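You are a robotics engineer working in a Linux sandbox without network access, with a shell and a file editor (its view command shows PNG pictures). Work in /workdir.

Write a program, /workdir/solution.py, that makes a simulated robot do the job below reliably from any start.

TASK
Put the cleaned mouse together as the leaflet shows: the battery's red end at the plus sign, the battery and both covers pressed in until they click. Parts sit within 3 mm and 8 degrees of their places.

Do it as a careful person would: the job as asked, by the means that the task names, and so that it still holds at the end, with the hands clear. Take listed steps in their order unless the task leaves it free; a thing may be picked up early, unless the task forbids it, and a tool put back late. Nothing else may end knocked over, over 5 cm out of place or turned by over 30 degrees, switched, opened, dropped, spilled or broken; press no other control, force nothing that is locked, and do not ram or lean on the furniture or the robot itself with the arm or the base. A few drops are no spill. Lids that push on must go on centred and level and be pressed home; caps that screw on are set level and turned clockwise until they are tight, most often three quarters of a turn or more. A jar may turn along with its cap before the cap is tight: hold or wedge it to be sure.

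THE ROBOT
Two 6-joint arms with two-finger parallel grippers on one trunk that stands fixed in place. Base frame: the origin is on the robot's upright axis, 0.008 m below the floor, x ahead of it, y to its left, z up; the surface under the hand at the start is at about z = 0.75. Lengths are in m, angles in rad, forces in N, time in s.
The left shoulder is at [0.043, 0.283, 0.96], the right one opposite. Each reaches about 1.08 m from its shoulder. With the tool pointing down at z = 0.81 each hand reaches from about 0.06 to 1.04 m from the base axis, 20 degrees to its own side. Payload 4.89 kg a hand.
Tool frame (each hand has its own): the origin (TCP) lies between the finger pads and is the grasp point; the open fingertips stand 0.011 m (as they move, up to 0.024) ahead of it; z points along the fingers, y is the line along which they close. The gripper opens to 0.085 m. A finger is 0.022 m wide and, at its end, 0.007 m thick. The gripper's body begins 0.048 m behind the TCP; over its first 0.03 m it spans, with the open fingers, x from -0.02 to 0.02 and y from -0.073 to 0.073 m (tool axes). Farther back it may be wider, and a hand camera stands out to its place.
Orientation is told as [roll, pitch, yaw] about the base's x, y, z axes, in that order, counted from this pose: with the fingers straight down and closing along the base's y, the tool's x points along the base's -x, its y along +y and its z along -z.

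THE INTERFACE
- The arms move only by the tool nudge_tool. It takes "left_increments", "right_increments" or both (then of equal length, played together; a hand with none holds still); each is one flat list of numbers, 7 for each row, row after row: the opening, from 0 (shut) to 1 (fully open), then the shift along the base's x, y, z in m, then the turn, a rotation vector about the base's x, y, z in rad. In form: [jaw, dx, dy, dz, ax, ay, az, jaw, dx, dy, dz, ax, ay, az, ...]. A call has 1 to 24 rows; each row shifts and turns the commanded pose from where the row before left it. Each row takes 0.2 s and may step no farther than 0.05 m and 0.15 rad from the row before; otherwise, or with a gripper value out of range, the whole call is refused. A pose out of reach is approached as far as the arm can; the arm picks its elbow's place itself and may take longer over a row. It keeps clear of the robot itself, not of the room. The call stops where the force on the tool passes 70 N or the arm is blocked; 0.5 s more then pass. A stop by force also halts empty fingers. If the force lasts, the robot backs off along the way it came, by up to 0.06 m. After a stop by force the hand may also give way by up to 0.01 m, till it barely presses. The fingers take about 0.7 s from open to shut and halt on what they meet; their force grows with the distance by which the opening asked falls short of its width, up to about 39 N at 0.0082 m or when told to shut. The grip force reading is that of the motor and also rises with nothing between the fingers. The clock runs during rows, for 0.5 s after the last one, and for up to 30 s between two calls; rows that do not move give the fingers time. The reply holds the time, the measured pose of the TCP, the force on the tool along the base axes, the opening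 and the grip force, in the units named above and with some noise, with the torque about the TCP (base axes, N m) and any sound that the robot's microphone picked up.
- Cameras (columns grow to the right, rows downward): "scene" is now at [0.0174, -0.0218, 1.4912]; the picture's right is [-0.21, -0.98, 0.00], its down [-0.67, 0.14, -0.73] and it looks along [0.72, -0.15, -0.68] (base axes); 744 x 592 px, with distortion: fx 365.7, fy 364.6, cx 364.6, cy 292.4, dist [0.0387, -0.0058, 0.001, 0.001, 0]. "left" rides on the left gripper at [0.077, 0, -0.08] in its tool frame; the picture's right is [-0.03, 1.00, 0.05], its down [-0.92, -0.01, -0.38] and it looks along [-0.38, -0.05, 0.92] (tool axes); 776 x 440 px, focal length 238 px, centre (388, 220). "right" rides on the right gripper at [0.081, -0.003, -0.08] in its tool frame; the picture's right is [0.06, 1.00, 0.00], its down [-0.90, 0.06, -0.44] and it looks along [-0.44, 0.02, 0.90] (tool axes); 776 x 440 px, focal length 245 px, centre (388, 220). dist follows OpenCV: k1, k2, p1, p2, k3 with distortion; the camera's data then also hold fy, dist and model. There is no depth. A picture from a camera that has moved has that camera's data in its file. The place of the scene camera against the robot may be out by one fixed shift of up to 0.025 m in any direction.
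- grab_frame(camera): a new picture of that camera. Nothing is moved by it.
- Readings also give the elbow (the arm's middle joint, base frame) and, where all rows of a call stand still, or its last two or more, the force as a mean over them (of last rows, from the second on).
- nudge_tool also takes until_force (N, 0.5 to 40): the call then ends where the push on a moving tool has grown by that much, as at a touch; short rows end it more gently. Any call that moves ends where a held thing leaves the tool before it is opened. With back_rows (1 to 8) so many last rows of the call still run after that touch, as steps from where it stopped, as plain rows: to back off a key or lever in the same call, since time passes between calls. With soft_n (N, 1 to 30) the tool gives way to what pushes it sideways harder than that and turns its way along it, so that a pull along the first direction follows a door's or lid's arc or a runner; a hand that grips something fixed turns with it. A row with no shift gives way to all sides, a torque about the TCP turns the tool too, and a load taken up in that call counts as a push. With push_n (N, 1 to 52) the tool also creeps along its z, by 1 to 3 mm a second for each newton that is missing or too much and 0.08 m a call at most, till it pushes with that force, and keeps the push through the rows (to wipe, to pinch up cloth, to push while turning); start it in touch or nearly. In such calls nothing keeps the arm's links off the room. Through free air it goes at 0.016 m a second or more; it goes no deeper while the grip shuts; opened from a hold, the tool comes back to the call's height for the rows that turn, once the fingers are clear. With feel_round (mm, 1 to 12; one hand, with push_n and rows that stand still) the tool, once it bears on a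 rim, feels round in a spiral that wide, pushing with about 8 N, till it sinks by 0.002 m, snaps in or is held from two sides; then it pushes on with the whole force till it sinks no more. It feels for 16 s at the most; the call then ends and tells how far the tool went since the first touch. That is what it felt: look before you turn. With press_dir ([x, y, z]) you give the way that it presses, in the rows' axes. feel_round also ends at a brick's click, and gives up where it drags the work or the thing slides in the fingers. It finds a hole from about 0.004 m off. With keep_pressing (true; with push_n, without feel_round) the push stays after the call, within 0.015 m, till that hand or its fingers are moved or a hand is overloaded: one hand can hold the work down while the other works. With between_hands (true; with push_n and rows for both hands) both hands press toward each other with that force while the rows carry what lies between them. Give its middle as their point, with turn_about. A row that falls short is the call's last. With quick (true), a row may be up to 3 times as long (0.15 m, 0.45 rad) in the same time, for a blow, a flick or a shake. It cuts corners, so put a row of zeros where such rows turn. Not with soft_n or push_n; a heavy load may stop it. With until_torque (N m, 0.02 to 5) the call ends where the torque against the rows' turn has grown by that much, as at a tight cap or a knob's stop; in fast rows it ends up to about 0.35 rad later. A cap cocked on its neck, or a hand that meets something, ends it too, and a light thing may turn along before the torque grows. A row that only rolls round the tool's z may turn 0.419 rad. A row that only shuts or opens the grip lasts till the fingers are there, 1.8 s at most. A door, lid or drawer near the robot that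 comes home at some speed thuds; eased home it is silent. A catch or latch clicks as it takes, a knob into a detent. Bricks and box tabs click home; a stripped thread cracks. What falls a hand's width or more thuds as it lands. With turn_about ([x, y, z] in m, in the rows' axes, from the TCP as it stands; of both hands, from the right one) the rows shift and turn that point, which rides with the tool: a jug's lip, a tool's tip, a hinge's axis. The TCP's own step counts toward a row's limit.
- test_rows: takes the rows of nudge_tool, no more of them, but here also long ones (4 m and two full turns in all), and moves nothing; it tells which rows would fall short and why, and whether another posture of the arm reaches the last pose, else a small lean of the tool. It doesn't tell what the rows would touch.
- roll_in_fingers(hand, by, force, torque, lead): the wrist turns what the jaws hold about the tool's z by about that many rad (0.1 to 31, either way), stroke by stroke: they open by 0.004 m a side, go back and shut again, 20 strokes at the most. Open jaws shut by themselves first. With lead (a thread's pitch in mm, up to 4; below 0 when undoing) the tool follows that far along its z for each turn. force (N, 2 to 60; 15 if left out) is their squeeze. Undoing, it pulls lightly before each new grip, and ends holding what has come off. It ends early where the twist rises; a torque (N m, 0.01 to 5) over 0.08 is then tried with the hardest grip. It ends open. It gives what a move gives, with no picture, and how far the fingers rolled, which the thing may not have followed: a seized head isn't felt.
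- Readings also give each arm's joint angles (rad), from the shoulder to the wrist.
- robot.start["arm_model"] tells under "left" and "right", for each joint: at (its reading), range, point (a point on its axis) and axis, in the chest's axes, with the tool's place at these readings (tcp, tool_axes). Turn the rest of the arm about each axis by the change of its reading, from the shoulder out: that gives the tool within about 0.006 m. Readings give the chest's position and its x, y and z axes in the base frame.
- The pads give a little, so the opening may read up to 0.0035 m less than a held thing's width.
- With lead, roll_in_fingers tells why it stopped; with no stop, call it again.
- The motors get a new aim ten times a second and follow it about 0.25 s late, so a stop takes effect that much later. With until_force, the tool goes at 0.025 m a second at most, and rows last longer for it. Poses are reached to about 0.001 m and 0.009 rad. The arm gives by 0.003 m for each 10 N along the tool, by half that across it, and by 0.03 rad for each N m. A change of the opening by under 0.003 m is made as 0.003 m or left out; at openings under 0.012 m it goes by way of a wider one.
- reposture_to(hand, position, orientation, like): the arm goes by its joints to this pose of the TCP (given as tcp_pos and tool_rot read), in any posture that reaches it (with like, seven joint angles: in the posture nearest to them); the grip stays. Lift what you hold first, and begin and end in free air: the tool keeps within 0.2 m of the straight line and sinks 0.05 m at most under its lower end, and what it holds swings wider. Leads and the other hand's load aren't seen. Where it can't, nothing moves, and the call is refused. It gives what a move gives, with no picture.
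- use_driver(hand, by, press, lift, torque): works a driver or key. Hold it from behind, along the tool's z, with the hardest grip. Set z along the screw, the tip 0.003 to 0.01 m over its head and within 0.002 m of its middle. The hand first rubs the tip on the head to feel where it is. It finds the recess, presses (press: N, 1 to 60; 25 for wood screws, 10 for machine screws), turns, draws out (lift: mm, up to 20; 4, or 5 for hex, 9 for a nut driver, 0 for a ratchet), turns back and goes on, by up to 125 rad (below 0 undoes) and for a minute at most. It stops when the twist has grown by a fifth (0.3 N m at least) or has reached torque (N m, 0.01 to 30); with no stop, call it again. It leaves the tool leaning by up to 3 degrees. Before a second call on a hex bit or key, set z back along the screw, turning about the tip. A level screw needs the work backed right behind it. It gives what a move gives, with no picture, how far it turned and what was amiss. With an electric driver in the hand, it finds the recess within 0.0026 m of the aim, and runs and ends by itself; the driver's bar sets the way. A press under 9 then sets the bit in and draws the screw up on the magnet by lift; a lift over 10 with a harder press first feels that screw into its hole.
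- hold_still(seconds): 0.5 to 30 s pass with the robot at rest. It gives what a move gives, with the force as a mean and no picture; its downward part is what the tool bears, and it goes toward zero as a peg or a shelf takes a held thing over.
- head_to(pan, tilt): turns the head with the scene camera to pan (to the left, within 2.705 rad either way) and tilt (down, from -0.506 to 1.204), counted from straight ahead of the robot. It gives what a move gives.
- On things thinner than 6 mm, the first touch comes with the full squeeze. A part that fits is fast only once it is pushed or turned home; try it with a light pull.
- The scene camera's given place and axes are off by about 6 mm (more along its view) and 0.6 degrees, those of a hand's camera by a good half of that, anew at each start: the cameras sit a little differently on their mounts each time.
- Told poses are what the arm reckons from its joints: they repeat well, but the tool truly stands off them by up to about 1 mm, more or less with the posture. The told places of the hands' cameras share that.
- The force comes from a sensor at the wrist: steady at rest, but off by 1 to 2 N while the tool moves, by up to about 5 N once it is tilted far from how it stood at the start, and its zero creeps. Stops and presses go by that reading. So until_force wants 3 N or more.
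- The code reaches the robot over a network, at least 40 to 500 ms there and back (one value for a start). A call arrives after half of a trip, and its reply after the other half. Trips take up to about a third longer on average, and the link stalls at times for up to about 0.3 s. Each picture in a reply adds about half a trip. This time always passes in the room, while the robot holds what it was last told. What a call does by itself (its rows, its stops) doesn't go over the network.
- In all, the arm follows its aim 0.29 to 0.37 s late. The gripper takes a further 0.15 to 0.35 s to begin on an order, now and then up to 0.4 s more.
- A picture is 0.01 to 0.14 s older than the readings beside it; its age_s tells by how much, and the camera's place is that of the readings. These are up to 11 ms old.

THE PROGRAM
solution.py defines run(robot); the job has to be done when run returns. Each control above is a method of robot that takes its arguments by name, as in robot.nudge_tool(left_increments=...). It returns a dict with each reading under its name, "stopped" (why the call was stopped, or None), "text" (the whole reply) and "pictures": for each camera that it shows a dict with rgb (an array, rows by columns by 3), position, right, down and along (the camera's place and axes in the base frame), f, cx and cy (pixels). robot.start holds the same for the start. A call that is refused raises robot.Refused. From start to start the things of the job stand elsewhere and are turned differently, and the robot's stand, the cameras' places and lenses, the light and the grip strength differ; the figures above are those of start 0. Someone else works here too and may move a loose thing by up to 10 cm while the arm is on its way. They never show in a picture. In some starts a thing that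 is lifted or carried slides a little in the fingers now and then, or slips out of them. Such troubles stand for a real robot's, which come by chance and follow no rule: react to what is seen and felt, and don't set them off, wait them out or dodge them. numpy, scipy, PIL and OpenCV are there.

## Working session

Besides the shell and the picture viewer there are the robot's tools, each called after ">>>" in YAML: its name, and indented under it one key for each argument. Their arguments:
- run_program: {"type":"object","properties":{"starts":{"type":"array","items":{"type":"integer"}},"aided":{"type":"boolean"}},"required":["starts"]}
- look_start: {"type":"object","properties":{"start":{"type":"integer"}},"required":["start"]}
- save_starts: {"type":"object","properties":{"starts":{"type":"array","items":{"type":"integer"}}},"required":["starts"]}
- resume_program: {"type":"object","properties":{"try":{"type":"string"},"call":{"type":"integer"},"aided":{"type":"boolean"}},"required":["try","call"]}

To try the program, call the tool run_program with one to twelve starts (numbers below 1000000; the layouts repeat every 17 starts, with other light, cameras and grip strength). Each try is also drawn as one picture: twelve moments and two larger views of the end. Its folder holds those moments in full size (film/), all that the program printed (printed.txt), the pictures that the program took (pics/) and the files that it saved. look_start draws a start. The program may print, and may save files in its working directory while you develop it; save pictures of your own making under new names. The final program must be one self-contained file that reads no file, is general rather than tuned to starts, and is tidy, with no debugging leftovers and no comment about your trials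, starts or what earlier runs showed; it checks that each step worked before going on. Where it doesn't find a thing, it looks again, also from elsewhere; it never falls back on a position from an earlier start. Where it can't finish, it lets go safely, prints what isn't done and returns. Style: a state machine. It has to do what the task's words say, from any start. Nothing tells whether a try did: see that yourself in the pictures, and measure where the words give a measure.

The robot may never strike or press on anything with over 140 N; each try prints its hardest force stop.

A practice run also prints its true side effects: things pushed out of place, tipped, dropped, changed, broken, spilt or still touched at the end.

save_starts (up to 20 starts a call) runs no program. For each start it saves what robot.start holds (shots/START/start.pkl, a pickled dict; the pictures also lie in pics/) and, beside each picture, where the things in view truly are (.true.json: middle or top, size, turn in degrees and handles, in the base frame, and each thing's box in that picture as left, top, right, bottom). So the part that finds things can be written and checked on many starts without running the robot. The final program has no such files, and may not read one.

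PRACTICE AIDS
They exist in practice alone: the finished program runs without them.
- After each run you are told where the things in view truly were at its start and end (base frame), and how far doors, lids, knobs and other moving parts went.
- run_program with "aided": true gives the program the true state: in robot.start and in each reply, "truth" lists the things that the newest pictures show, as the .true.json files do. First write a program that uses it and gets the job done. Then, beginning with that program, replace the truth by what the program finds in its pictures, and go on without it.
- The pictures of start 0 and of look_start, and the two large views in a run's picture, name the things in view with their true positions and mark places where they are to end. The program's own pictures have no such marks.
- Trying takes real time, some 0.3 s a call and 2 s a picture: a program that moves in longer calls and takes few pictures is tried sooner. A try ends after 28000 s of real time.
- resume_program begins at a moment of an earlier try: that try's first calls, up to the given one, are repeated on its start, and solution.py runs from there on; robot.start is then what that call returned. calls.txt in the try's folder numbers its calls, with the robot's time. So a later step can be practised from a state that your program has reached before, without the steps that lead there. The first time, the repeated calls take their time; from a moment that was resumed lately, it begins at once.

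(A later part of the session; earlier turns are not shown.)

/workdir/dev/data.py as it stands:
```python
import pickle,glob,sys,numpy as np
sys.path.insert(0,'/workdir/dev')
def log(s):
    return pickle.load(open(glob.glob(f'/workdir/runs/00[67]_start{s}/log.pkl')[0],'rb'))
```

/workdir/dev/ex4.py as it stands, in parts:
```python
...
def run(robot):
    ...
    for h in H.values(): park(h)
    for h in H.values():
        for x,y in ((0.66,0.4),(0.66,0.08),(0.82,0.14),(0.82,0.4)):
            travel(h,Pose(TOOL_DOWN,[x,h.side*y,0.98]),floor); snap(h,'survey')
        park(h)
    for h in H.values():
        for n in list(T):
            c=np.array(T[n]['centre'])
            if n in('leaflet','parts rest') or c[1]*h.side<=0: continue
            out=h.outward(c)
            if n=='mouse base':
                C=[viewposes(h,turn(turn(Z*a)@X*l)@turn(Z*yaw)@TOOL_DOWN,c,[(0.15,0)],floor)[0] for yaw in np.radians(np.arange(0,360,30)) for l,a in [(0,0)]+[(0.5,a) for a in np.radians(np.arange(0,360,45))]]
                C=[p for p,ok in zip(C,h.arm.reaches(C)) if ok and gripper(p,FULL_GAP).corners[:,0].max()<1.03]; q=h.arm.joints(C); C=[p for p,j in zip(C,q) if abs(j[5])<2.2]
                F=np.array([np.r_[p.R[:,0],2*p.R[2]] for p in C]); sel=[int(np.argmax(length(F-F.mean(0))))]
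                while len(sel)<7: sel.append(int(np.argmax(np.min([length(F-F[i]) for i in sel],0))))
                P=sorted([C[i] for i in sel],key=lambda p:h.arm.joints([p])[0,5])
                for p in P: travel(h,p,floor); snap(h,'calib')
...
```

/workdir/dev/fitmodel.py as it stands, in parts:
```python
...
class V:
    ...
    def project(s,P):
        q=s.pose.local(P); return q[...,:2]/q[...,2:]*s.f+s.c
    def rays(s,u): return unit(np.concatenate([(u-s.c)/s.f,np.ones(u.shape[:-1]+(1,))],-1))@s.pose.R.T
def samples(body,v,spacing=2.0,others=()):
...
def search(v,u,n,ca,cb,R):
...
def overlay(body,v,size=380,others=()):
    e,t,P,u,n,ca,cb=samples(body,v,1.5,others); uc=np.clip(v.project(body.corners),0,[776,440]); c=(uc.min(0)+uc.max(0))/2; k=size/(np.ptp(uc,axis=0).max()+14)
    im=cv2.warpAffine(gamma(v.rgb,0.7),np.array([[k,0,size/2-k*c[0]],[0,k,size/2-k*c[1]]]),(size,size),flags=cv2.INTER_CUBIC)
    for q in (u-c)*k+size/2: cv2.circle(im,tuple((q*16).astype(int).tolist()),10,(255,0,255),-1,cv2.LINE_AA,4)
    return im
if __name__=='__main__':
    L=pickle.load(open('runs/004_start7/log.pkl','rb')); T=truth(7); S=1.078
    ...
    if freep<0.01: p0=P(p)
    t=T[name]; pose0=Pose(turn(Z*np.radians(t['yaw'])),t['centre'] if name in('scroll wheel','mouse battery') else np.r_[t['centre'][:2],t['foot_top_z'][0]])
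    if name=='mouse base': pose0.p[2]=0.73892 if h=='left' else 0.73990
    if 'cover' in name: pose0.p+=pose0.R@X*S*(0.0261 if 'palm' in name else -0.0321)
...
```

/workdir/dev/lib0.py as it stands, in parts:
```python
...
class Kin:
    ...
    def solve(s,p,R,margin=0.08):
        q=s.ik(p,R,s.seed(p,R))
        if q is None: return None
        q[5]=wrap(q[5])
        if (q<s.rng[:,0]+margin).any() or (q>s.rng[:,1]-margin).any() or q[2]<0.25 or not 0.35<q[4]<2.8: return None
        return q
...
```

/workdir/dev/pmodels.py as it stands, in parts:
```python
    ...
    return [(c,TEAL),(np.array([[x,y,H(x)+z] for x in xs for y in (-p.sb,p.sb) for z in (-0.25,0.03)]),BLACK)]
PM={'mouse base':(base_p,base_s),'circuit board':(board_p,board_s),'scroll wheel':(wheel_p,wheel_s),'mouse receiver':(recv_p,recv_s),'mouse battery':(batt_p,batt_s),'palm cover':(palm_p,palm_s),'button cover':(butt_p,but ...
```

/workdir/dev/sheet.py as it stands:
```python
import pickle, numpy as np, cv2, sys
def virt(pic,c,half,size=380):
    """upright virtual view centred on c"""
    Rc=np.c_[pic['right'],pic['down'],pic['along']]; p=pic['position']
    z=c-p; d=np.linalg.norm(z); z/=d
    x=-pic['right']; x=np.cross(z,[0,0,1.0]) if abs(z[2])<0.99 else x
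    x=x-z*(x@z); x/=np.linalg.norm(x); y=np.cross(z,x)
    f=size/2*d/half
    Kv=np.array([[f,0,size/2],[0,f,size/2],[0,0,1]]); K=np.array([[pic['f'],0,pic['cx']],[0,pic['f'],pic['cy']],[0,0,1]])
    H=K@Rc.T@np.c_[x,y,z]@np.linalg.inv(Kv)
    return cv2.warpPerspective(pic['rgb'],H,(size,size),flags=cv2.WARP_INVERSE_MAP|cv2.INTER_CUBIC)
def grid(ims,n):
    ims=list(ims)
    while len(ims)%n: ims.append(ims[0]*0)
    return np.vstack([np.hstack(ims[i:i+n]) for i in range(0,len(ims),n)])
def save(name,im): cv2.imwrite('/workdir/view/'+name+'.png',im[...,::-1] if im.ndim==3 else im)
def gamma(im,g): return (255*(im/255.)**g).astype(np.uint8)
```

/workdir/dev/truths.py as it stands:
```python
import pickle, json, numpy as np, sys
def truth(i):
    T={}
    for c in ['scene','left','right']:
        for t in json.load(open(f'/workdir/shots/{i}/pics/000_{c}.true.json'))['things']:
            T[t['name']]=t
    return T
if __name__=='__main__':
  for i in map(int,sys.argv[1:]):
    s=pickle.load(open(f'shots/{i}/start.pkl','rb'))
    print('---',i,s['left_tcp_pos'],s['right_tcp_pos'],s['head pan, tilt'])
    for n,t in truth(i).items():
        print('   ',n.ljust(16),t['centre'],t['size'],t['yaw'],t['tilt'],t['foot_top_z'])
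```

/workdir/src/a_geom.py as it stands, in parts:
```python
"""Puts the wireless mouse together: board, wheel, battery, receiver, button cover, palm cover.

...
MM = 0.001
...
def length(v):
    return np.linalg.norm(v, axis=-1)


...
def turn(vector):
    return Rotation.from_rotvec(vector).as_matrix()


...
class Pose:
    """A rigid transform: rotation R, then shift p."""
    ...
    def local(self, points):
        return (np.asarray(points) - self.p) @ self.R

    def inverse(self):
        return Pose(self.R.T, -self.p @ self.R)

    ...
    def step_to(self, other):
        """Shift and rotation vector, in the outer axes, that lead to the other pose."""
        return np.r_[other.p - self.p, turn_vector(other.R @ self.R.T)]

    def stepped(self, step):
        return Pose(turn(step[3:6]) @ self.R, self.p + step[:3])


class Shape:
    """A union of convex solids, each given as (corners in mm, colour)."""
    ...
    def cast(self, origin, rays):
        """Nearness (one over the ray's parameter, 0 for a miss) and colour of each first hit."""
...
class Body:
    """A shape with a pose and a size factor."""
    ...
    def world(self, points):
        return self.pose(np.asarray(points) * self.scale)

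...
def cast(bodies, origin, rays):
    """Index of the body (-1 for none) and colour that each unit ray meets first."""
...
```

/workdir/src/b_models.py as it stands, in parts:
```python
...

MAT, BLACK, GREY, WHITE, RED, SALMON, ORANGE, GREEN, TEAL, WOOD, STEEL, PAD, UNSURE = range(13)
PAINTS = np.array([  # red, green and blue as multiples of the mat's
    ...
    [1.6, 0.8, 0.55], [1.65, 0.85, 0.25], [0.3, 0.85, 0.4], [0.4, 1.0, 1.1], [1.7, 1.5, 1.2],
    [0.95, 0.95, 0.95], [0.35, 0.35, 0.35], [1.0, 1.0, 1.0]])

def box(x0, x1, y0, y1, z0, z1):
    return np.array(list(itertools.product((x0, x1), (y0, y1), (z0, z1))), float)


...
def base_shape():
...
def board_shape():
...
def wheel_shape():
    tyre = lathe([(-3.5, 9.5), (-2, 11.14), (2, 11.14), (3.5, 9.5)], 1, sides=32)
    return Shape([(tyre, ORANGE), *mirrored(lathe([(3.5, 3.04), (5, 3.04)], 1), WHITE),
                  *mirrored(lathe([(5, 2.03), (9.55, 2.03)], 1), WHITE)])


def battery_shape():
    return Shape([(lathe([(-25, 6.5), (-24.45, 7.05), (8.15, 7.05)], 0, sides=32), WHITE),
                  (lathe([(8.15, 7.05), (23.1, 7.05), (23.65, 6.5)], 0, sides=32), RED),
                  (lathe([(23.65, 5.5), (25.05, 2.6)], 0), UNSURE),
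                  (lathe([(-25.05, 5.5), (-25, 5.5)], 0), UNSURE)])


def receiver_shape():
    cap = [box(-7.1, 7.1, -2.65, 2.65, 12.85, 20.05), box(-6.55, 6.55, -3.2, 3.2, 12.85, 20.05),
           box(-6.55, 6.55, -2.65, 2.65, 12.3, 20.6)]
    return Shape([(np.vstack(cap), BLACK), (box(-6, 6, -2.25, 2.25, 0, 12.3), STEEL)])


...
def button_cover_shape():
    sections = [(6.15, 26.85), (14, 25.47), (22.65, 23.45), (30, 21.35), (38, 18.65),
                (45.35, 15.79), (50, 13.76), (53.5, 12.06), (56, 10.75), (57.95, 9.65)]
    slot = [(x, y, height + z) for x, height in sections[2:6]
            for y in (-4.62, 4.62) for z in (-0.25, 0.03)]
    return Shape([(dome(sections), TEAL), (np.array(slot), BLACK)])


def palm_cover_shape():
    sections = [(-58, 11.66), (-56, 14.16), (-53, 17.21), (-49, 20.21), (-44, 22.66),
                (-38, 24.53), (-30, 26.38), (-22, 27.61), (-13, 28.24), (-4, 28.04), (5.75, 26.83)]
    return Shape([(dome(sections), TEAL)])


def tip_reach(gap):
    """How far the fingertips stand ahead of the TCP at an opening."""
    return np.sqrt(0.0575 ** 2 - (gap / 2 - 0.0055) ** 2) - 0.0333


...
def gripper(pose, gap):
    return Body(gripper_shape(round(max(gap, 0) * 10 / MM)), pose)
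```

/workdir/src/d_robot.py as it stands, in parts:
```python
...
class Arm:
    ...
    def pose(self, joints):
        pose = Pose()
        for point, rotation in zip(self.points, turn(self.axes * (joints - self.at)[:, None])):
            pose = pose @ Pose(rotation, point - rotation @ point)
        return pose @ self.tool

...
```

View /workdir/view/a.png

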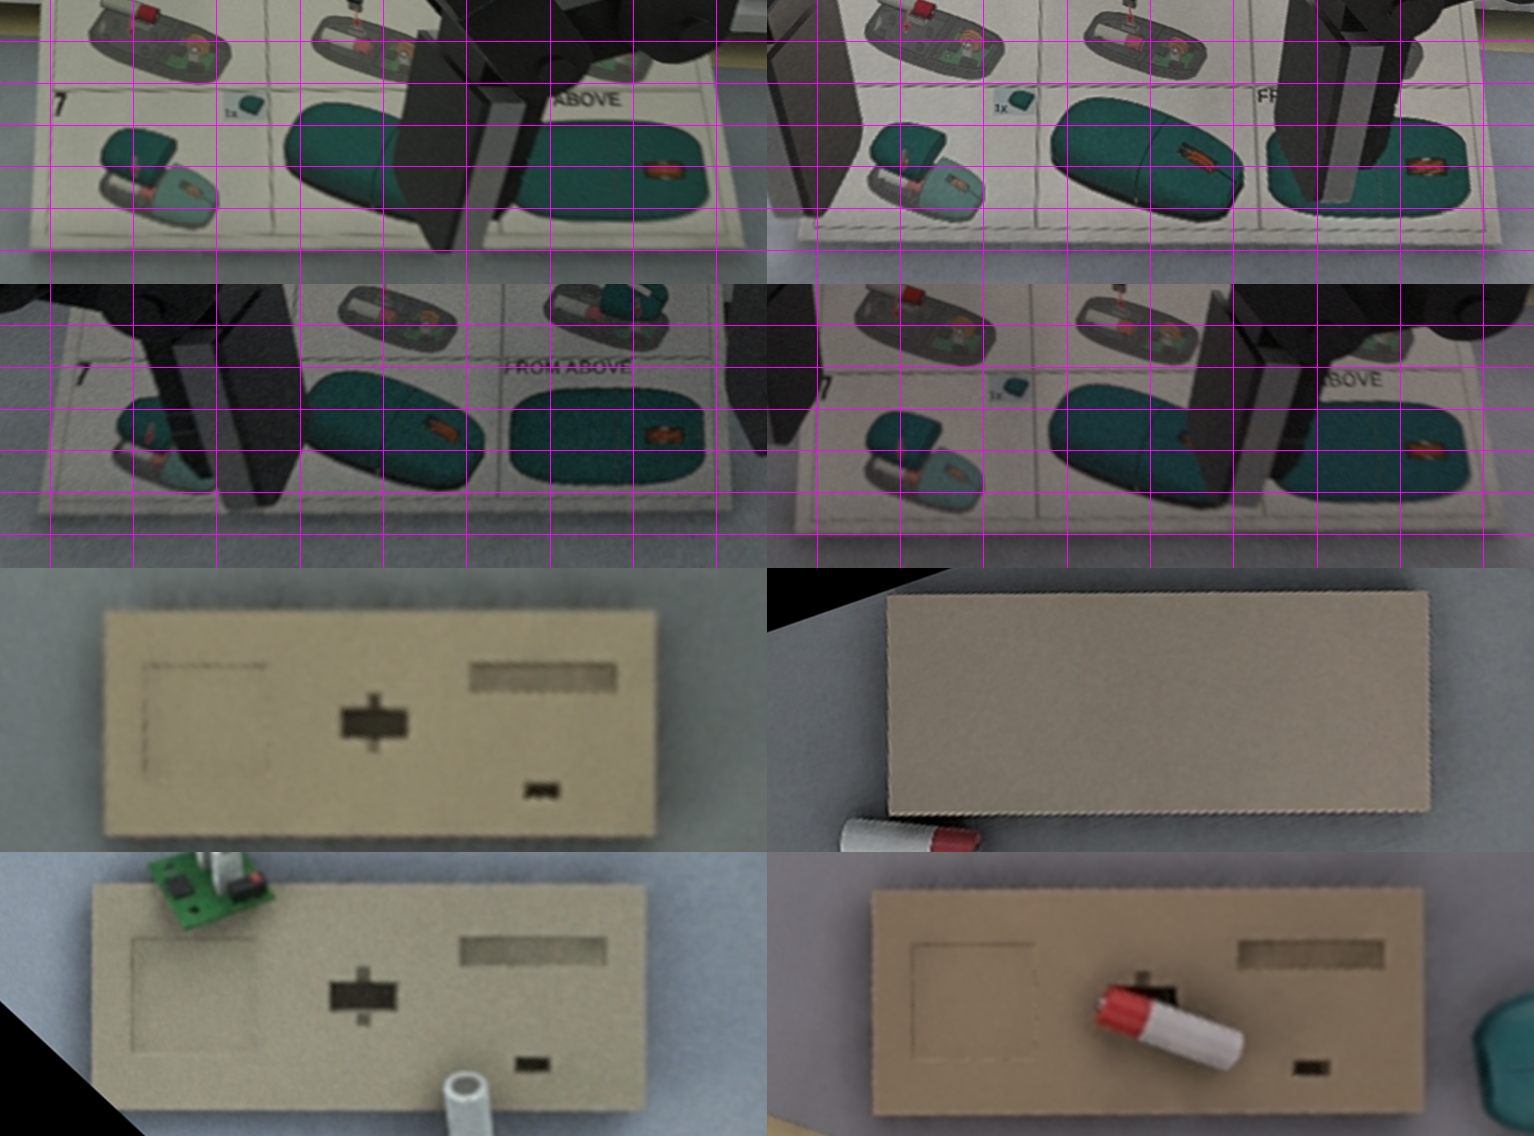

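```bash
cd /workdir && export OMP_NUM_THREADS=1 OPENBLAS_NUM_THREADS=1 && python3 - <<'E'
import sys; sys.path.insert(0,'dev')
from data import *
from sheet import *
exec(open('src/a_geom.py').read())
def proj(pic,P):
    q=(P-pic['position'])@np.c_[pic['right'],pic['down'],pic['along']]; return (q[...,:2]/q[...,2:]*pic['f']+[pic['cx']-.5,pic['cy']-.5]).astype(np.float32)
ims=[]
for s in (22,19,30,26):
    L=log(s); t=L[-1]['truth']['leaflet']; k=t['size'][0]/0.42
    P=Pose(turn(Z*np.radians(t['yaw'])),[*t['centre'][:2],t['foot_top_z'][0]])
    xs,zs=np.meshgrid(np.arange(-230,230,0.6),np.arange(250,-20,-0.6))
    W=P(np.stack([xs,-96+zs*np.tan(np.radians(25)),zs],-1)*MM*k)
    best=max([l for l in L if l['tag']=='survey'],key=lambda l:-length(l['pic']['position']-P.p))
    im=cv2.remap(best['pic']['rgb'],proj(best['pic'],W),None,cv2.INTER_CUBIC)
    for x in range(-200,201,50): cv2.line(im,(int((x+230)/.6),0),(int((x+230)/.6),500),(255,0,255),1)
    for z in range(0,250,25): cv2.line(im,(0,int((250-z)/.6)),(800,int((250-z)/.6)),(255,0,255),1)
    ims.append(im)
save('a',grid(ims,2))
E
```

```text
(no output)
```

View /workdir/view/a.png

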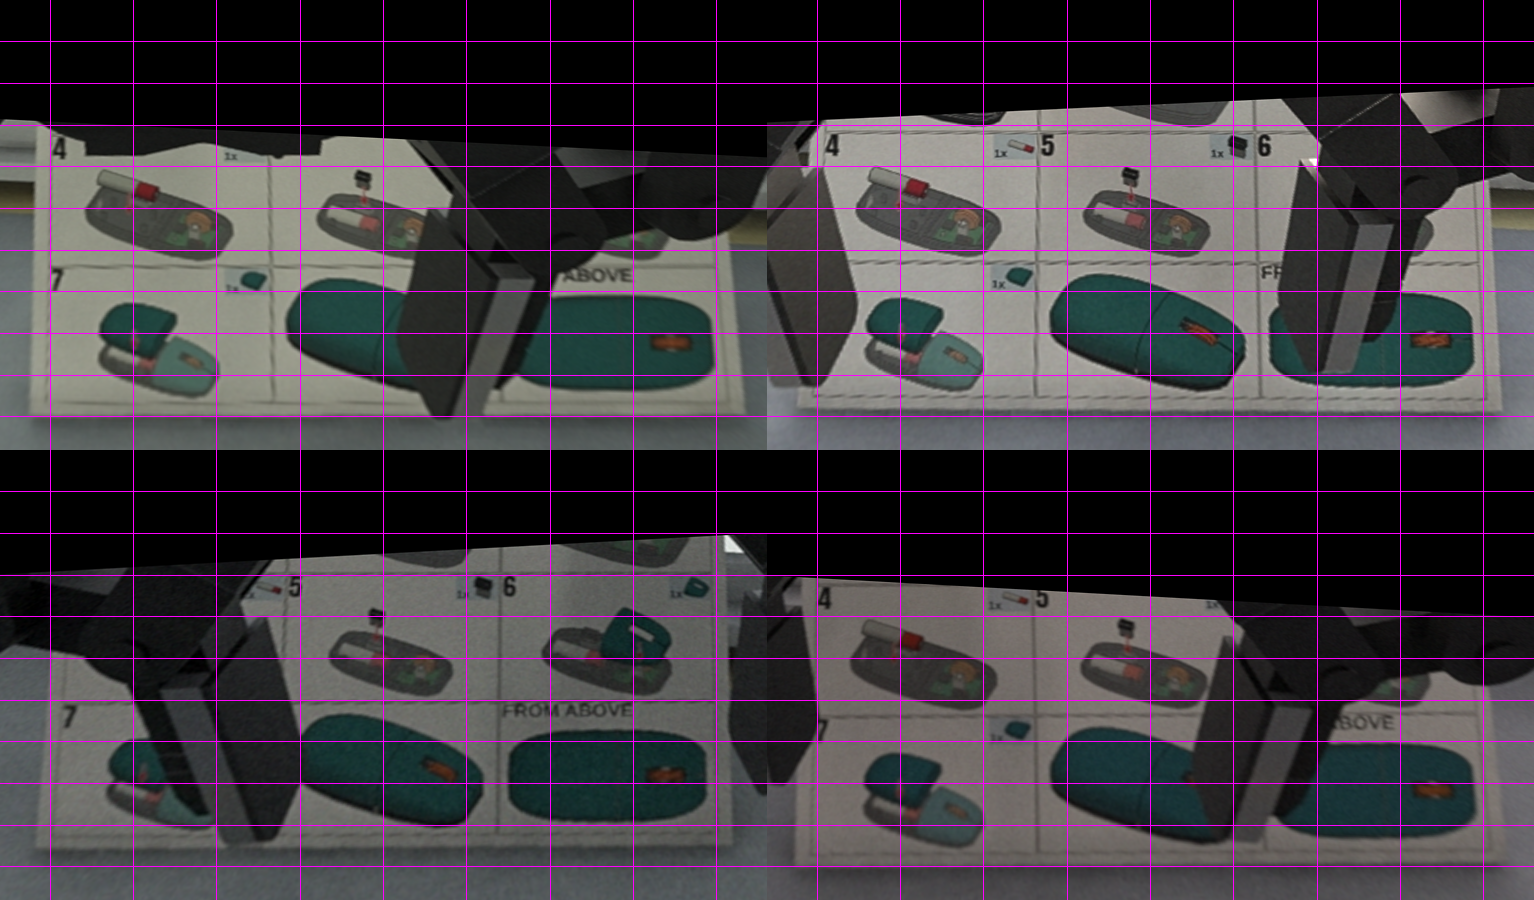

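```bash
cd /workdir && export OMP_NUM_THREADS=1 OPENBLAS_NUM_THREADS=1 && python3 - <<'E'
s=open('src/b_models.py').read()
s=s.replace('''def tip_reach(gap):''','''def rest_shape():
    return Shape([(box(-98.5, 98.5, -40.3, 40.3, 0, 16.1), WOOD)])


def leaflet_shape():
    """The leaflet's stand, with the two large drawings of the finished mouse."""
    def on_page(x, z, proud):
        return np.c_[x, np.multiply(z, 0.53) - proud, z]

    angles = np.arange(20) * np.pi / 10
    across, up = (np.sign(wave) * np.abs(wave) ** 0.7 for wave in (np.cos(angles), np.sin(angles)))
    ovals = [(58 * across - 2, 48 + 27 * up - 14 * across), (61 * across + 133, 42 + 27 * up)]
    stand = np.vstack([box(-211, 211, 0, 192, 0, 0), on_page([-211, 211], [265, 265], 0)])
    return Shape([(stand, PAPER), *((np.vstack([on_page(x, z, 0), on_page(x, z, 0.3)]), TEAL)
                                    for x, z in ovals)])


def tip_reach(gap):''')
s=s.replace("STEEL, PAD, UNSURE = range(13)","STEEL, PAPER, PAD, UNSURE = range(14)").replace("[0.95, 0.95, 0.95], [0.35","[0.95, 0.95, 0.95], [1.3, 1.25, 1.1], [0.35")
open('src/b_models.py','w').write(s)
E
cat > dev/stats0.py <<'E'
import sys,pickle,time; sys.path.insert(0,'/workdir/dev')
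from data import log
from sheet import *
for f in ('a_geom','b_models'): exec(open(f'/workdir/src/{f}.py').read())
src=open('/workdir/dev/fitmodel.py').read(); exec(src[src.index('class V'):src.index('if __name__')])
SH={'mouse base':base_shape(),'circuit board':board_shape(),'scroll wheel':wheel_shape(),'mouse battery':battery_shape(),'mouse receiver':receiver_shape(),'button cover':button_cover_shape(),'palm cover':palm_cover_shape(),'parts rest':rest_shape(),'leaflet':leaflet_shape()}
def tbody(T,n):
    t=T[n]; S=T['leaflet']['size'][0]/0.42 if n=='leaflet' else T['parts rest']['size'][0]/0.197
    R=turn(Z*np.radians(t['yaw'])); return Body(SH[n],Pose(R,t['centre']-R@SH[n].middle*S),S)
def gn(body,views,cal=None,Rs=(8,6,4,3,2,2)):
    p0=body.pose
    for R in Rs:
        A=np.zeros((13,13));B=np.zeros(13);res=[]
        for v in views:
            if cal is not None: v.pose=v.told@cal
            e,tt,Pp,u,n,ca,cb=samples(body,v,2.5,[v.grip])
            if not len(u): continue
            off,stg=search(v,u,n,ca,cb,R); Wp=body.world(Pp); q=v.pose.local(Wp)
            gc=np.c_[n,-(n*q[:,:2]).sum(1)/q[:,2]]*(v.f/q[:,2:]); g=gc@v.pose.R.T
            J=np.c_[g,np.cross(Wp-body.pose.p,g),-gc,-np.cross(q,gc),((Wp-body.pose.p)*g).sum(1)]
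            w=np.clip(stg/0.2,0,1)**2/(1+(off/(R*0.25))**2); A+=J.T@(J*w[:,None]); B+=J.T@(w*off); res+=list(off)
        c=1e-9 if cal is None else 1
        d=np.linalg.solve(A+np.diag(np.r_[[2e-3]*3,[0.05]*3,[1e-3*c]*3,[0.005*c]*3,0.005*c]**-2.0),B)
        body=Body(body.shape,body.pose.stepped(d),body.scale*(1+d[12]))
        if cal is not None: cal=cal@Pose(turn(d[9:12]),d[6:9])
    return body,cal,np.median(np.abs(res))
if __name__=='__main__':
  out=[]; crops=[]
  for s in range(17,34):
    L=log(s); VS=[]
    for l in L:
        v=V(l['pic'],l['hand']); v.l=l; v.grip=gripper(v.told@Pose(*l['mount']).inverse(),l['gap']); VS.append(v); v.T={**L[-1]['truth'],**l['truth']}
        z0=v.T['mouse base']['foot_top_z'][0]
        u=np.stack(np.meshgrid(np.arange(4,776,8),np.arange(4,440,8)),-1).reshape(-1,2); r=v.rays(u); W=v.pose.p+r*((z0-v.pose.p[2])/r[:,2:])
        own,_=cast([v.grip]+[tbody(v.T,n) for n in SH],v.pose.p,r); ok=(own<0)&(r[:,2]<0)&(W[:,0]>0.68)&(W[:,0]<1.0)&(abs(W[:,1]-v.T['mouse base']['centre'][1])<0.33)
        v.white=np.median(v.rgb[u[ok,1],u[ok,0]],0)
    cv=[v for v in VS if v.l['tag']=='calib'][2 if s==23 else 0:]; h=cv[0].h; b0=tbody(cv[-1].T,'mouse base')
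    b,cal,r=gn(b0,cv,Pose(),(10,8,6,4,3,2,2)); print(s,h,'cal',(Pose().step_to(cal)*1000).round(1),'d',(b0.pose.step_to(b.pose)*1000).round(1),'S',round(b0.scale,3),round(b.scale,3),r.round(2),cv[0].white,flush=True)
    for v in VS:
        if v.h==h: v.pose=v.told@cal
    for n in SH:
        vs=[v for v in VS if v.l['tag']==n] or [v for v in VS if v.l['tag']=='survey']
        if length(np.subtract(vs[0].T[n]['centre'],vs[-1].T[n]['centre']))>0.002 or (s==20 and n in('circuit board','mouse battery')) or (s in(26,27) and n=='mouse battery'): continue
        b0=tbody(vs[0].T,n); b,_,r=gn(b0,vs); print('    ',n.ljust(15),vs[0].h==h,((b.middle-b0.middle)*1000).round(1),np.degrees(b0.pose.step_to(b.pose)[3:]@b0.pose.R).round(1),r.round(2))
        for v in vs:
            u=np.stack(np.meshgrid(np.arange(776),np.arange(440)),-1); c=v.project(b.corners); lo=np.clip(c.min(0)-12,0,[775,439]).astype(int); hi=np.clip(c.max(0)+12,0,[776,440]).astype(int)
            st=3 if n in('leaflet','parts rest') else 1
            u=u[lo[1]:hi[1]:st,lo[0]:hi[0]:st]
            if min(u.shape[:2])<5: continue
            own,col=cast([b,v.grip]+[tbody(v.T,m) for m in SH if m!=n],v.pose.p,v.rays(u.reshape(-1,2))); col=np.where(own<=0,col,UNSURE).reshape(u.shape[:2])
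            im=cv2.GaussianBlur(v.rgb.astype(np.float32),(0,0),0.7)/v.white
            for c in np.unique(col):
                m=ndimage.binary_erosion(col==c); px=im[u[m][:,1],u[m][:,0]]
                if c!=UNSURE and len(px)>3: out.append((s,v.h,n,c,px[np.random.randint(len(px),size=100)]))
            if n=='mouse receiver': crops.append(overlay(b,v,170))
  pickle.dump(out,open('dev/colours.pkl','wb')); save('a',grid(crops,9))
E
time python3 dev/stats0.py
```

```text
17 right cal [-0.4  0.  -6.   1.  -2.1  4.5] d [-0.5 -0.2 -1.  -1.9  0.3 -2.8] S 0.939 0.95 0.33 [154. 157. 159.]
     mouse base      True [-0.5  0.1 -0.4] [ 0.7  0.2 -0.3] 0.52
     circuit board   False [1.3 1.4 0.6] [ 0.  -0.1 -0.6] 0.26
     scroll wheel    True [-0.1 -0.3 -0.1] [0.4 0.6 1. ] 0.35
     mouse battery   True [-0.7  0.2 -0.9] [ 2.9  0.1 -0.4] 0.34
     mouse receiver  True [-0.1 -0.  -1.1] [ 0.4  0.  -1. ] 0.43
     button cover    True [-0.3  0.5 -1.3] [-0.  -0.4 -0.3] 0.48
     palm cover      True [-0.5  0.9 -0.2] [0.  0.6 0.1] 0.33
     parts rest      False [0.  1.3 0.5] [ 2.1  0.8 -0.2] 0.92
     leaflet         False [ 0.1 -2.3  0.4] [ 0.2 -0.1 -0.7] 0.91
18 left cal [-2.9  3.1 -3.4  0.4  0.6 -1.1] d [ 0.3 -0.1 -0.5 -4.8  1.7  8.1] S 1.005 1.021 0.35 [ 93.  98. 103.]
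     mouse base      True [ 0.5 -0.5  1.1] [0.6 0.4 0.1] 0.47
     circuit board   True [ 0.5 -0.1  2.2] [0.3 0.3 0.1] 0.1
     scroll wheel    True [ 0.6 -0.1  2. ] [-0.4 -1.3 -0.5] 0.32
     mouse battery   True [-0.1 -0.3  1.3] [ 0.5 -0.   0.5] 0.47
     mouse receiver  True [0.3 0.5 0.6] [ 0.7 -0.2 -0.2] 0.3
     button cover    False [ 1.6 -3.9  6.9] [-0.6  0.4  0.1] 0.36
     palm cover      False [ 1.  -4.6  7.4] [-1.   0.3 -0.1] 0.48
     parts rest      True [-0.6  0.8  1.6] [1.5 0.2 0.5] 0.45
     leaflet         True [-3.1  2.8  5.7] [ 1.9 -0.2 -0.3] 0.79
19 right cal [-3.5 -1.8  1.5 -0.1  4.   9.3] d [-0.8 -0.1 -0.4 -0.8 -1.6 -3.4] S 1.005 1.01 0.44 [112. 116. 122.]
     mouse base      True [-1.2  0.4 -0.5] [ 1.2  0.4 -0.1] 0.71
     circuit board   False [ 2.4 -1.8  4.5] [ 0.4 -0.2 -0.4] 0.17
     scroll wheel    True [-0.2  0.2 -0.8] [-1.  -1.8  0.1] 0.67
     mouse battery   True [-0.7 -0.8 -1.5] [ 3.9 -0.5 -0. ] 0.57
     mouse receiver  True [-1.1 -0.2 -0.9] [ 1.3  0.6 -0.9] 0.47
     button cover    True [-0.6  0.  -2. ] [-0.5 -0.8 -0.4] 0.64
     palm cover      True [-1.1 -0.3 -1.2] [ 0.3 -1.3 -0.2] 0.47
     parts rest      False [1.4 3.  8.5] [-13.5   0.5   0.7] 0.98
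     leaflet         False [ 4.  -1.8  0.9] [-1.2 -0.  -0.9] 1.13
20 left cal [ -1.1   2.2  -3.1 -13.3  -6.1 -17. ] d [ 0.3  0.3  0.1  6.3 11.7 -2.3] S 1.066 1.117 0.64 [117. 129. 139.]
     mouse base      True [-0.  -1.6  4.7] [ 9.3 -2.9 -1. ] 1.3
     scroll wheel    True [ 0.9 -1.2  8.4] [ 0.3 -1.4 -2.4] 0.88
     mouse receiver  True [ 0.4 -1.2  7.9] [0.5 3.8 1.1] 0.59
     button cover    False [2.1 3.5 4.6] [0.4 0.9 0.5] 0.28
     parts rest      True [-0.5 -0.3 11. ] [-9.6 -2.5  0.6] 1.26
     leaflet         True [ 0.1  2.  13.2] [ 2.1 -0.   0.3] 0.92
21 right cal [ 1.3 -0.8  1.9  4.4  0.4 19.3] d [  0.4  -1.1   0.7   1.    1.6 -18.4] S 1.061 1.056 0.31 [109. 123. 130.]
     mouse base      True [ 0.3 -0.2 -0.6] [ 1.9  0.5 -1.1] 0.68
     circuit board   False [1.6 2.2 5.1] [-0.2 -0.3 -0.4] 0.17
     scroll wheel    True [ 0.4 -0.5 -1. ] [3.  1.7 1.8] 0.96
     mouse battery   False [ 2.9 -0.   4.9] [0.8 0.4 0.1] 0.16
     mouse receiver  False [3.3 0.1 5.4] [ 0.4 -0.5  0.4] 0.14
     button cover    True [ 0.5 -2.  -1.8] [ 2.1 -1.3 -0.4] 0.97
     palm cover      True [ 0.3 -1.1 -0.8] [-1.8  0.7 -1.2] 0.98
     parts rest      False [-0.4  2.5  4.9] [-0.1 -0.2 -0.4] 0.46
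     leaflet         False [ 3.7 -4.8  2. ] [-0.2  0.4 -0.2] 1.64
22 right cal [ 1.4 -2.3  4.7  5.2 -2.4  3.1] d [ 0.3  0.   0.6  3.6 -3.1  1.8] S 0.924 0.935 0.4 [101. 112. 114.]
     mouse base      True [ 0.2 -0.1  1.3] [-0.3  0.4  0.2] 0.33
     circuit board   False [0.7 4.5 2.2] [ 0.1 -0.1 -0.1] 0.33
     mouse battery   True [ 0.1 -0.8  0.6] [ 2.8  0.4 -0.5] 0.14
     mouse receiver  False [2.1 3.1 2.1] [-2.1  3.5 -1.2] 0.57
     button cover    True [-0.2 -0.8  0.5] [ 0.2 -0.4 -0.5] 0.19
     palm cover      True [-0.3 -0.2  0. ] [-0.7 -0.6 -0.2] 0.22
     parts rest      False [-3.3 -0.   8.1] [-12.2   0.4   0.1] 0.72
     leaflet         False [ 0.3 -0.5  1.6] [-0.2 -0.4 -0.5] 0.71
23 left cal [-0.8 -0.6 -2.2 -6.1 24.4  3.6] d [ -0.6  -0.8   0.6 -31.  -16.7   1.3] S 0.99 0.957 0.92 [87. 88. 94.]
     mouse base      True [ 2.2 -0.3 -0.2] [1.  1.7 0.3] 0.36
     circuit board   True [ 1.6  0.1 -3. ] [ 0.8 -1.6  0.5] 0.47
     scroll wheel    True [ 1.3  0.3 -3.3] [0.  1.2 0.2] 0.31
     mouse battery   True [ 0.1 -0.  -3.6] [-1.7  1.6 -0.3] 0.16
     mouse receiver  True [-0.4 -0.3 -2.6] [ 0.8 -0.3 -0.2] 0.18
     button cover    False [-3.7  2.1 -0.8] [0.9 0.2 0.1] 0.25
     palm cover      False [3.7 0.5 0.9] [-0.1 -0.  -0.4] 0.34
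     parts rest      True [1.  0.9 6.4] [-12.   -0.4  -0.8] 1.06
     leaflet         True [ 5.  -0.6  1.1] [ 0.8 -0.1 -0.2] 0.74
24 right cal [ 0.5 -1.8  2.9 -0.6  5.1 -1.1] d [ -0.6   0.8  -0.3 -10.8   7.2  -6.6] S 1.076 1.083 0.39 [83. 89. 92.]
     mouse base      True [-0.6  0.7 -0.1] [ 0.4  0.2 -0.2] 0.39
     circuit board   False [0.5 2.  0.2] [0.7 0.5 0.5] 0.62
     scroll wheel    False [ 0.8  1.8 -0.1] [-0.  -0.6 -0.7] 0.62
     mouse battery   False [-0.7  0.  -0.7] [1.4 0.5 0.6] 0.39
     mouse receiver  False [ 1.   1.5 -0.2] [1.  0.6 1. ] 0.44
     button cover    True [-0.6  0.5 -0.9] [-0.2  0.1  0.2] 0.21
     palm cover      True [-0.4 -0.2 -0.2] [ 0.1  0.  -0.3] 0.18
     parts rest      False [-0.7  0.2 -0.4] [-0.6  0.   0.3] 0.91
     leaflet         False [0.5 2.1 2.8] [ 0.9 -0.1  0.2] 0.94
25 right cal [-1.6  0.7 -7.   3.8 -2.6 -7.2] d [ 0.4 -0.2 -0.4 -2.7 -2.   7.9] S 0.964 0.978 0.33 [75. 80. 80.]
     mouse base      True [0.4 0.4 1. ] [2.3 0.  0.1] 0.45
     circuit board   False [-0.9  4.4  2.1] [ 0.8 -0.1 -0.6] 0.45
     scroll wheel    False [-0.7  3.4  2.1] [-0.6 -1.   0.6] 0.23
     mouse battery   True [ 0.   0.6 -0.1] [-1.5 -0.4  0.2] 0.43
     mouse receiver  True [ 0.3 -0.3 -0. ] [-0.8  1.1 -0.8] 0.25
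     button cover    True [0.1 0.3 0.5] [-0.1 -0.1 -0. ] 0.22
     palm cover      True [-0.   0.2  0.1] [-0.3 -0.1 -0.4] 0.29
     parts rest      False [-1.5 -0.3  9. ] [-13.2  -0.5  -0.9] 0.6
     leaflet         False [-4.9  2.5  8.2] [ 1.5  0.1 -0.5] 0.95
26 left cal [-1.8  0.4  3.2 -2.4  4.  -6.7] d [-0.  -0.4 -0.6  4.9  1.7 15.4] S 1.0 1.005 0.38 [91. 90. 93.]
     mouse base      True [ 0.1 -0.5 -0.6] [-0.5 -0.4  1.4] 0.8
     circuit board   True [-0.2  0.3  0.3] [3.7 2.6 1.1] 0.68
     scroll wheel    True [ 0.2 -0.  -0.1] [-0.7 -1.5 -2. ] 0.65
     mouse receiver  True [-0.2  0.1 -1.6] [-0.8  0.2  1.1] 0.4
     button cover    False [-0.6 -1.9  2.8] [ 0.7 -0.   0. ] 0.23
     palm cover      False [-0.  -2.3  3.4] [ 0.5 -1.  -0. ] 0.23
     parts rest      True [-0.1 -0.  -0.2] [-2.  -1.3  0.2] 0.51
     leaflet         True [-1.   4.3  2.2] [ 0.5 -0.4  0.3] 1.05
27 left cal [ -3.9   0.2  -5.9 -14.6  -5.   12.5] d [-0.4  0.  -0.9 -4.8 12.9 -3.1] S 1.0 1.004 0.4 [101. 106. 104.]
     mouse base      True [-0.2  0.5 -1.6] [-1.7  0.6  0.1] 0.55
     scroll wheel    False [1.9 1.8 0.5] [ 0.1 -2.6 -0.9] 0.28
     mouse receiver  False [ 2.9  1.4 -0.7] [-2.5 -0.7 -0.5] 0.14
     button cover    False [ 2.6  0.9 -0.8] [-0.5 -0.5 -0. ] 0.19
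     palm cover      False [2.2 0.7 0.1] [-1.9 -0.3  0.3] 0.25
     parts rest      True [ 0.1 -1.6  1.4] [0.  2.2 0.4] 1.08
     leaflet         True [ 2.7 -1.1  1.6] [-1.7 -0.2 -0.2] 1.44
28 left cal [-0.8  2.2  2.3  4.  -3.9  5.2] d [ -0.1  -0.1  -0.1 -10.4   2.5  -2.6] S 1.03 1.047 0.41 [104. 110. 108.]
     mouse base      True [ 0.  -0.3  1.3] [ 0.1  0.  -0. ] 0.45
     circuit board   True [-0.5  0.3  0.5] [ 0.2  0.2 -0.3] 0.28
     scroll wheel    True [0.2 0.1 0.7] [ 0.5 -1.   0.5] 0.38
     mouse battery   True [0.3 0.3 0.3] [-1.4  0.5 -0.1] 0.17
     mouse receiver  True [-0.2 -0.3  0.8] [ 0.3 -1.3 -0.2] 0.28
     button cover    True [-0.5 -0.1  0.5] [-0.1  0.4  0.3] 0.35
     palm cover      False [ 1.4 -2.8  0. ] [-0.8  0.9  0.3] 0.25
     parts rest      True [-0.3 -0.   0.7] [ 1.7 -0.1 -0.6] 0.6
     leaflet         True [-3.4 -1.7  4.9] [ 2.  -0.5 -0.4] 0.93
29 left cal [  1.    1.3   2.2  -3.2   2.9 -30.6] d [-0.1 -0.9 -0.5 -3.2 -0.4 31.6] S 0.939 0.952 0.4 [103.  99. 107.]
     mouse base      True [-0.4 -1.6 -1.4] [-1.4  2.   0.9] 1.49
     circuit board   True [-0.9 -0.6 -0.1] [ 1.5  6.1 -0.2] 1.78
     scroll wheel    True [-0.4  0.1  1.5] [-0.1 -1.8 -4.1] 1.2
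     mouse battery   True [-0.6  1.1 -0.2] [-3.9 -0.7  1.5] 1.4
     mouse receiver  True [-1.6  0.4  0.5] [ 1.7 -0.   1.7] 0.27
     button cover    True [-1.6 -0.3  1.2] [-0.7  0.6  0.8] 1.0
     palm cover      False [ 0.3 -0.7  0.6] [-0.5 -0.5 -0.1] 0.38
     parts rest      True [ 0.7 -0.7  2. ] [-3.4 -0.7  1.6] 1.22
     leaflet         True [ 6.   7.9 -1.3] [-1.5  0.1  0.1] 1.09
30 right cal [-2.2  7.8  8.6 82.1 -0.4 30.2] d [ -0.2   0.3   1.5  -6.8  36.8 -17.7] S 0.985 0.963 1.28 [86. 92. 94.]
     mouse base      True [-1.6 -1.  -0.2] [ 1.5  3.1 -1.1] 1.48
     circuit board   True [-2.7 -2.   0.5] [ 1.7 -4.9 -0.1] 1.5
     scroll wheel    True [ 2.3  0.5 -1.7] [1.2 0.2 0.9] 0.55
     mouse battery   True [ 1.5 -2.6 -1.6] [0.2 3.1 3.9] 1.3
     mouse receiver  True [ 3.3 -2.5 -3.3] [ 4.1 -2.9  2.6] 1.19
     button cover    True [-3.4 -4.9 -1. ] [-1.  -1.4 -0.1] 1.22
     palm cover      True [-2.4 -4.  -1.4] [3.4 0.  0.7] 1.25
     parts rest      False [-0.9 -0.9  0.2] [ 4.6 -1.  -1. ] 1.39
     leaflet         False [ 9.2 -6.6 -1.8] [-3.4 -0.2  0.3] 1.28
31 right cal [  1.6  -3.4  -6.6  -2.2 -13.9  14.1] d [ -0.   -0.3  -0.1   1.4  -7.4 -14.8] S 1.015 1.006 0.42 [119. 119. 143.]
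     mouse base      True [-0.1 -0.1 -3.4] [-3.6 -0.2 -0.4] 0.88
     circuit board   False [-4.4 -2.1  5.3] [-0.   0.3  0.2] 0.27
     scroll wheel    True [-0.5 -1.  -3.6] [-0.1  0.4  0.7] 0.57
     mouse battery   False [-5.2  4.6  2. ] [-1.1  0.7  0.5] 0.31
     mouse receiver  False [-3.4 -2.3 -0.1] [-2.8  1.1 -0.7] 0.52
     button cover    True [-0.9  0.1 -4.2] [ 0.6 -0.3 -1.3] 0.4
     palm cover      True [-0.8 -0.5 -3.8] [ 0.7 -1.5 -0.1] 0.55
     parts rest      False [ 1.9 -3.8  8.9] [-12.3   0.1   0.4] 0.82
     leaflet         False [-1.4 -8.6  2.5] [1.1 1.4 0.9] 1.19
32 left cal [ 3.9 -0.8 -0.8  2.4 -7.1 10.4] d [  0.1   0.4  -0.2  -2.9  15.2 -13.2] S 1.041 1.044 0.4 [112. 119. 118.]
     mouse base      True [ 0.3  1.2 -0.8] [ 0.3  0.8 -0.5] 0.97
     circuit board   True [ 0.9  0.2 -0.7] [-0.2  2.5  0.2] 0.91
     scroll wheel    True [ 0.3  0.8 -0.9] [-2.4 -0.1  2.4] 1.16
     mouse battery   True [ 0.6  0.2 -1.6] [ 7.6 -1.3 -0.1] 0.85
     mouse receiver  True [-0.4  1.  -2.1] [ 0.7  0.6 -1.6] 0.52
     button cover    False [-0.3  0.5  4.8] [0.2 0.3 0.6] 0.33
     palm cover      False [ 0.3 -0.1  4.9] [-0.2  0.2  0.6] 0.29
     parts rest      True [ 3.  -0.1  1.6] [-8.9 -3.2 -1.8] 1.06
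     leaflet         True [-0.3 -4.1  1.8] [-2.4  1.2 -0.8] 1.16
33 right cal [ 1.9 -2.   6.4  1.  -1.   1.4] d [ -0.7  -0.1  -0.  -10.8   8.7 -11.9] S 1.056 1.051 0.36 [82. 83. 82.]
     mouse base      True [-1.  -0.  -1.2] [ 0.2 -0.  -0.6] 0.51
     circuit board   False [2.3 1.6 1.1] [-0.5 -0.1 -0.3] 0.36
     scroll wheel    True [-0.6 -0.  -2.3] [-0.3 -0.5  0.8] 0.56
     mouse battery   True [-0.5 -0.6 -1.2] [-0.   0.  -0.6] 0.46
     mouse receiver  False [ 1.6  1.9 -0.4] [-2.   0.4 -0.6] 0.26
     button cover    True [-0.9  0.6 -1.6] [-0.4  1.1 -0.4] 0.43
     palm cover      True [-1.1 -0.8 -1.7] [ 0.7  0.1 -0.3] 0.49
     parts rest      False [2.9 2.6 4. ] [-11.2  -0.2  -0.1] 0.8
     leaflet         False [ 3.4 -1.9 -1.4] [-0.3 -0.1 -0.1] 0.71
real	0m29.003s
user	0m28.155s
sys	0m0.603s
```

```bash
cd /workdir && export OMP_NUM_THREADS=1 OPENBLAS_NUM_THREADS=1 && python3 - <<'E'
import sys; sys.path.insert(0,'dev')
from sheet import *
N="MAT BLACK GREY WHITE RED SALMON ORANGE GREEN TEAL WOOD STEEL PAPER PAD UNSURE".split()
D=pickle.load(open('dev/colours.pkl','rb'))
D=[d for d in D if not(d[0]==30 and d[1]=='right')]
def feat(p):
    l=np.log(p+0.08); return np.c_[l.mean(1),l[:,0]-l[:,1],l[:,2]-l[:,1]]
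keys=sorted({(d[3],d[2]) for d in D})
for c,n in keys:
    p=np.vstack([d[4] for d in D if d[3]==c and d[2]==n]); f=feat(p)
    print(N[c].ljust(7),n.ljust(15),len(p),np.median(p,0).round(2),*[np.percentile(f[:,i],[3,50,97]).round(2) for i in range(3)])
im=np.full((800,1600,3),255,np.uint8)
col=[(128,128,128),(0,0,0),(180,180,255),(255,0,255),(255,0,0),(255,150,150),(255,140,0),(0,160,0),(0,200,200),(160,120,40),(0,0,255),(220,220,0)]
import random; random.shuffle(D)
for d in D:
    f=feat(d[4][:20]); c=col[d[3]] if not(d[2]=='leaflet' and d[3]==8) else (0,80,120)
    for l,a,b in f:
        cv2.circle(im,(int(400+a*250),int(300-b*300)),1,c,-1); cv2.circle(im,(int(1200+(a-b)*250),int(300-l*250)),1,c,-1)
save('b',im)
E
```

```text
MAT     button cover    4800 [0.84 0.84 0.84] [-0.5  -0.08  0.11] [-0.08 -0.01  0.09] [-0.03  0.    0.03]
MAT     circuit board   4000 [0.96 0.96 0.95] [-0.4   0.03  0.21] [-0.04 -0.    0.04] [-0.2  -0.    0.02]
MAT     leaflet         13200 [0.95 0.95 0.94] [-0.55  0.03  0.21] [-0.02  0.    0.09] [-0.23  0.    0.02]
MAT     mouse base      4800 [0.92 0.91 0.92] [-0.48 -0.    0.15] [-0.02  0.    0.03] [-0.02  0.    0.02]
MAT     mouse battery   3800 [0.88 0.87 0.88] [-0.58 -0.05  0.13] [-0.02  0.    0.07] [-0.04 -0.    0.02]
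MAT     mouse receiver  4800 [0.91 0.91 0.91] [-0.33 -0.01  0.16] [-0.03  0.    0.02] [-0.02  0.    0.02]
MAT     palm cover      4500 [0.86 0.87 0.87] [-0.47 -0.06  0.13] [-0.07 -0.01  0.02] [-0.03  0.    0.02]
MAT     parts rest      11300 [0.97 0.97 0.97] [-0.44  0.05  0.21] [-0.02  0.    0.07] [-0.12 -0.    0.02]
MAT     scroll wheel    4500 [0.91 0.89 0.88] [-0.37 -0.03  0.17] [-0.01  0.01  0.18] [-0.17 -0.01  0.02]
BLACK   button cover    4800 [0.09 0.16 0.17] [-2.22 -1.53 -0.9 ] [-0.76 -0.31 -0.06] [-0.09  0.04  0.2 ]
BLACK   circuit board   4000 [0.33 0.33 0.31] [-1.67 -0.91 -0.42] [-0.35  0.    0.36] [-0.28 -0.03  0.04]
BLACK   mouse base      4800 [0.28 0.28 0.28] [-1.8  -1.02 -0.59] [-0.05  0.01  0.06] [-0.04  0.02  0.09]
BLACK   mouse receiver  4800 [0.37 0.36 0.36] [-1.26 -0.81 -0.32] [-0.04  0.01  0.06] [-0.05 -0.01  0.05]
GREY    mouse base      4800 [0.53 0.53 0.53] [-1.41 -0.5   0.16] [-0.04  0.01  0.05] [-0.04  0.01  0.07]
WHITE   circuit board   4000 [1.01 0.99 0.92] [-0.66  0.05  0.53] [-0.1   0.02  0.06] [-0.16 -0.07 -0.02]
WHITE   mouse base      4700 [1.18 1.11 1.07] [-0.91  0.19  0.49] [0.   0.06 0.11] [-0.07 -0.03  0.  ]
WHITE   mouse battery   3900 [1.41 1.36 1.3 ] [-0.07  0.36  0.7 ] [-0.    0.03  0.06] [-0.08 -0.04 -0.01]
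WHITE   scroll wheel    4500 [1.07 0.97 0.9 ] [-0.45  0.05  0.52] [0.03 0.07 0.29] [-0.22 -0.07 -0.02]
RED     circuit board   3600 [1.05 0.44 0.43] [-0.85 -0.41 -0.08] [0.12 0.77 1.05] [-0.43 -0.03  0.2 ]
RED     mouse battery   3900 [1.32 0.46 0.41] [-0.77 -0.33  0.06] [0.55 0.96 1.18] [-0.74 -0.02  0.16]
SALMON  mouse base      4800 [1.13 0.52 0.47] [-0.87 -0.3   0.01] [0.33 0.68 0.86] [-0.21 -0.06  0.06]
ORANGE  scroll wheel    4500 [1.33 0.71 0.27] [-0.78 -0.3   0.08] [0.39 0.58 0.75] [-1.15 -0.81 -0.28]
GREEN   circuit board   4000 [0.33 0.61 0.39] [-1.13 -0.67 -0.07] [-0.84 -0.51 -0.07] [-0.55 -0.36 -0.09]
TEAL    button cover    4800 [0.43 0.84 0.86] [-0.7  -0.28  0.05] [-1.03 -0.58 -0.29] [-0.11  0.02  0.11]
TEAL    leaflet         12500 [0.26 0.53 0.52] [-0.97 -0.69 -0.41] [-0.74 -0.57  0.13] [-0.2   0.01  0.07]
TEAL    palm cover      4500 [0.4  0.85 0.86] [-0.67 -0.29  0.05] [-1.01 -0.62 -0.31] [-0.1   0.03  0.12]
WOOD    parts rest      11300 [1.17 1.04 0.84] [-0.61  0.08  0.37] [0.07 0.12 0.16] [-0.29 -0.18 -0.12]
STEEL   mouse receiver  4700 [0.56 0.56 0.55] [-0.72 -0.45 -0.18] [-0.04 -0.01  0.02] [-0.05 -0.02  0.02]
PAPER   leaflet         13200 [1.17 1.1  1.02] [-1.34  0.16  0.47] [-0.25  0.05  0.09] [-0.12 -0.07  0.02]
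```

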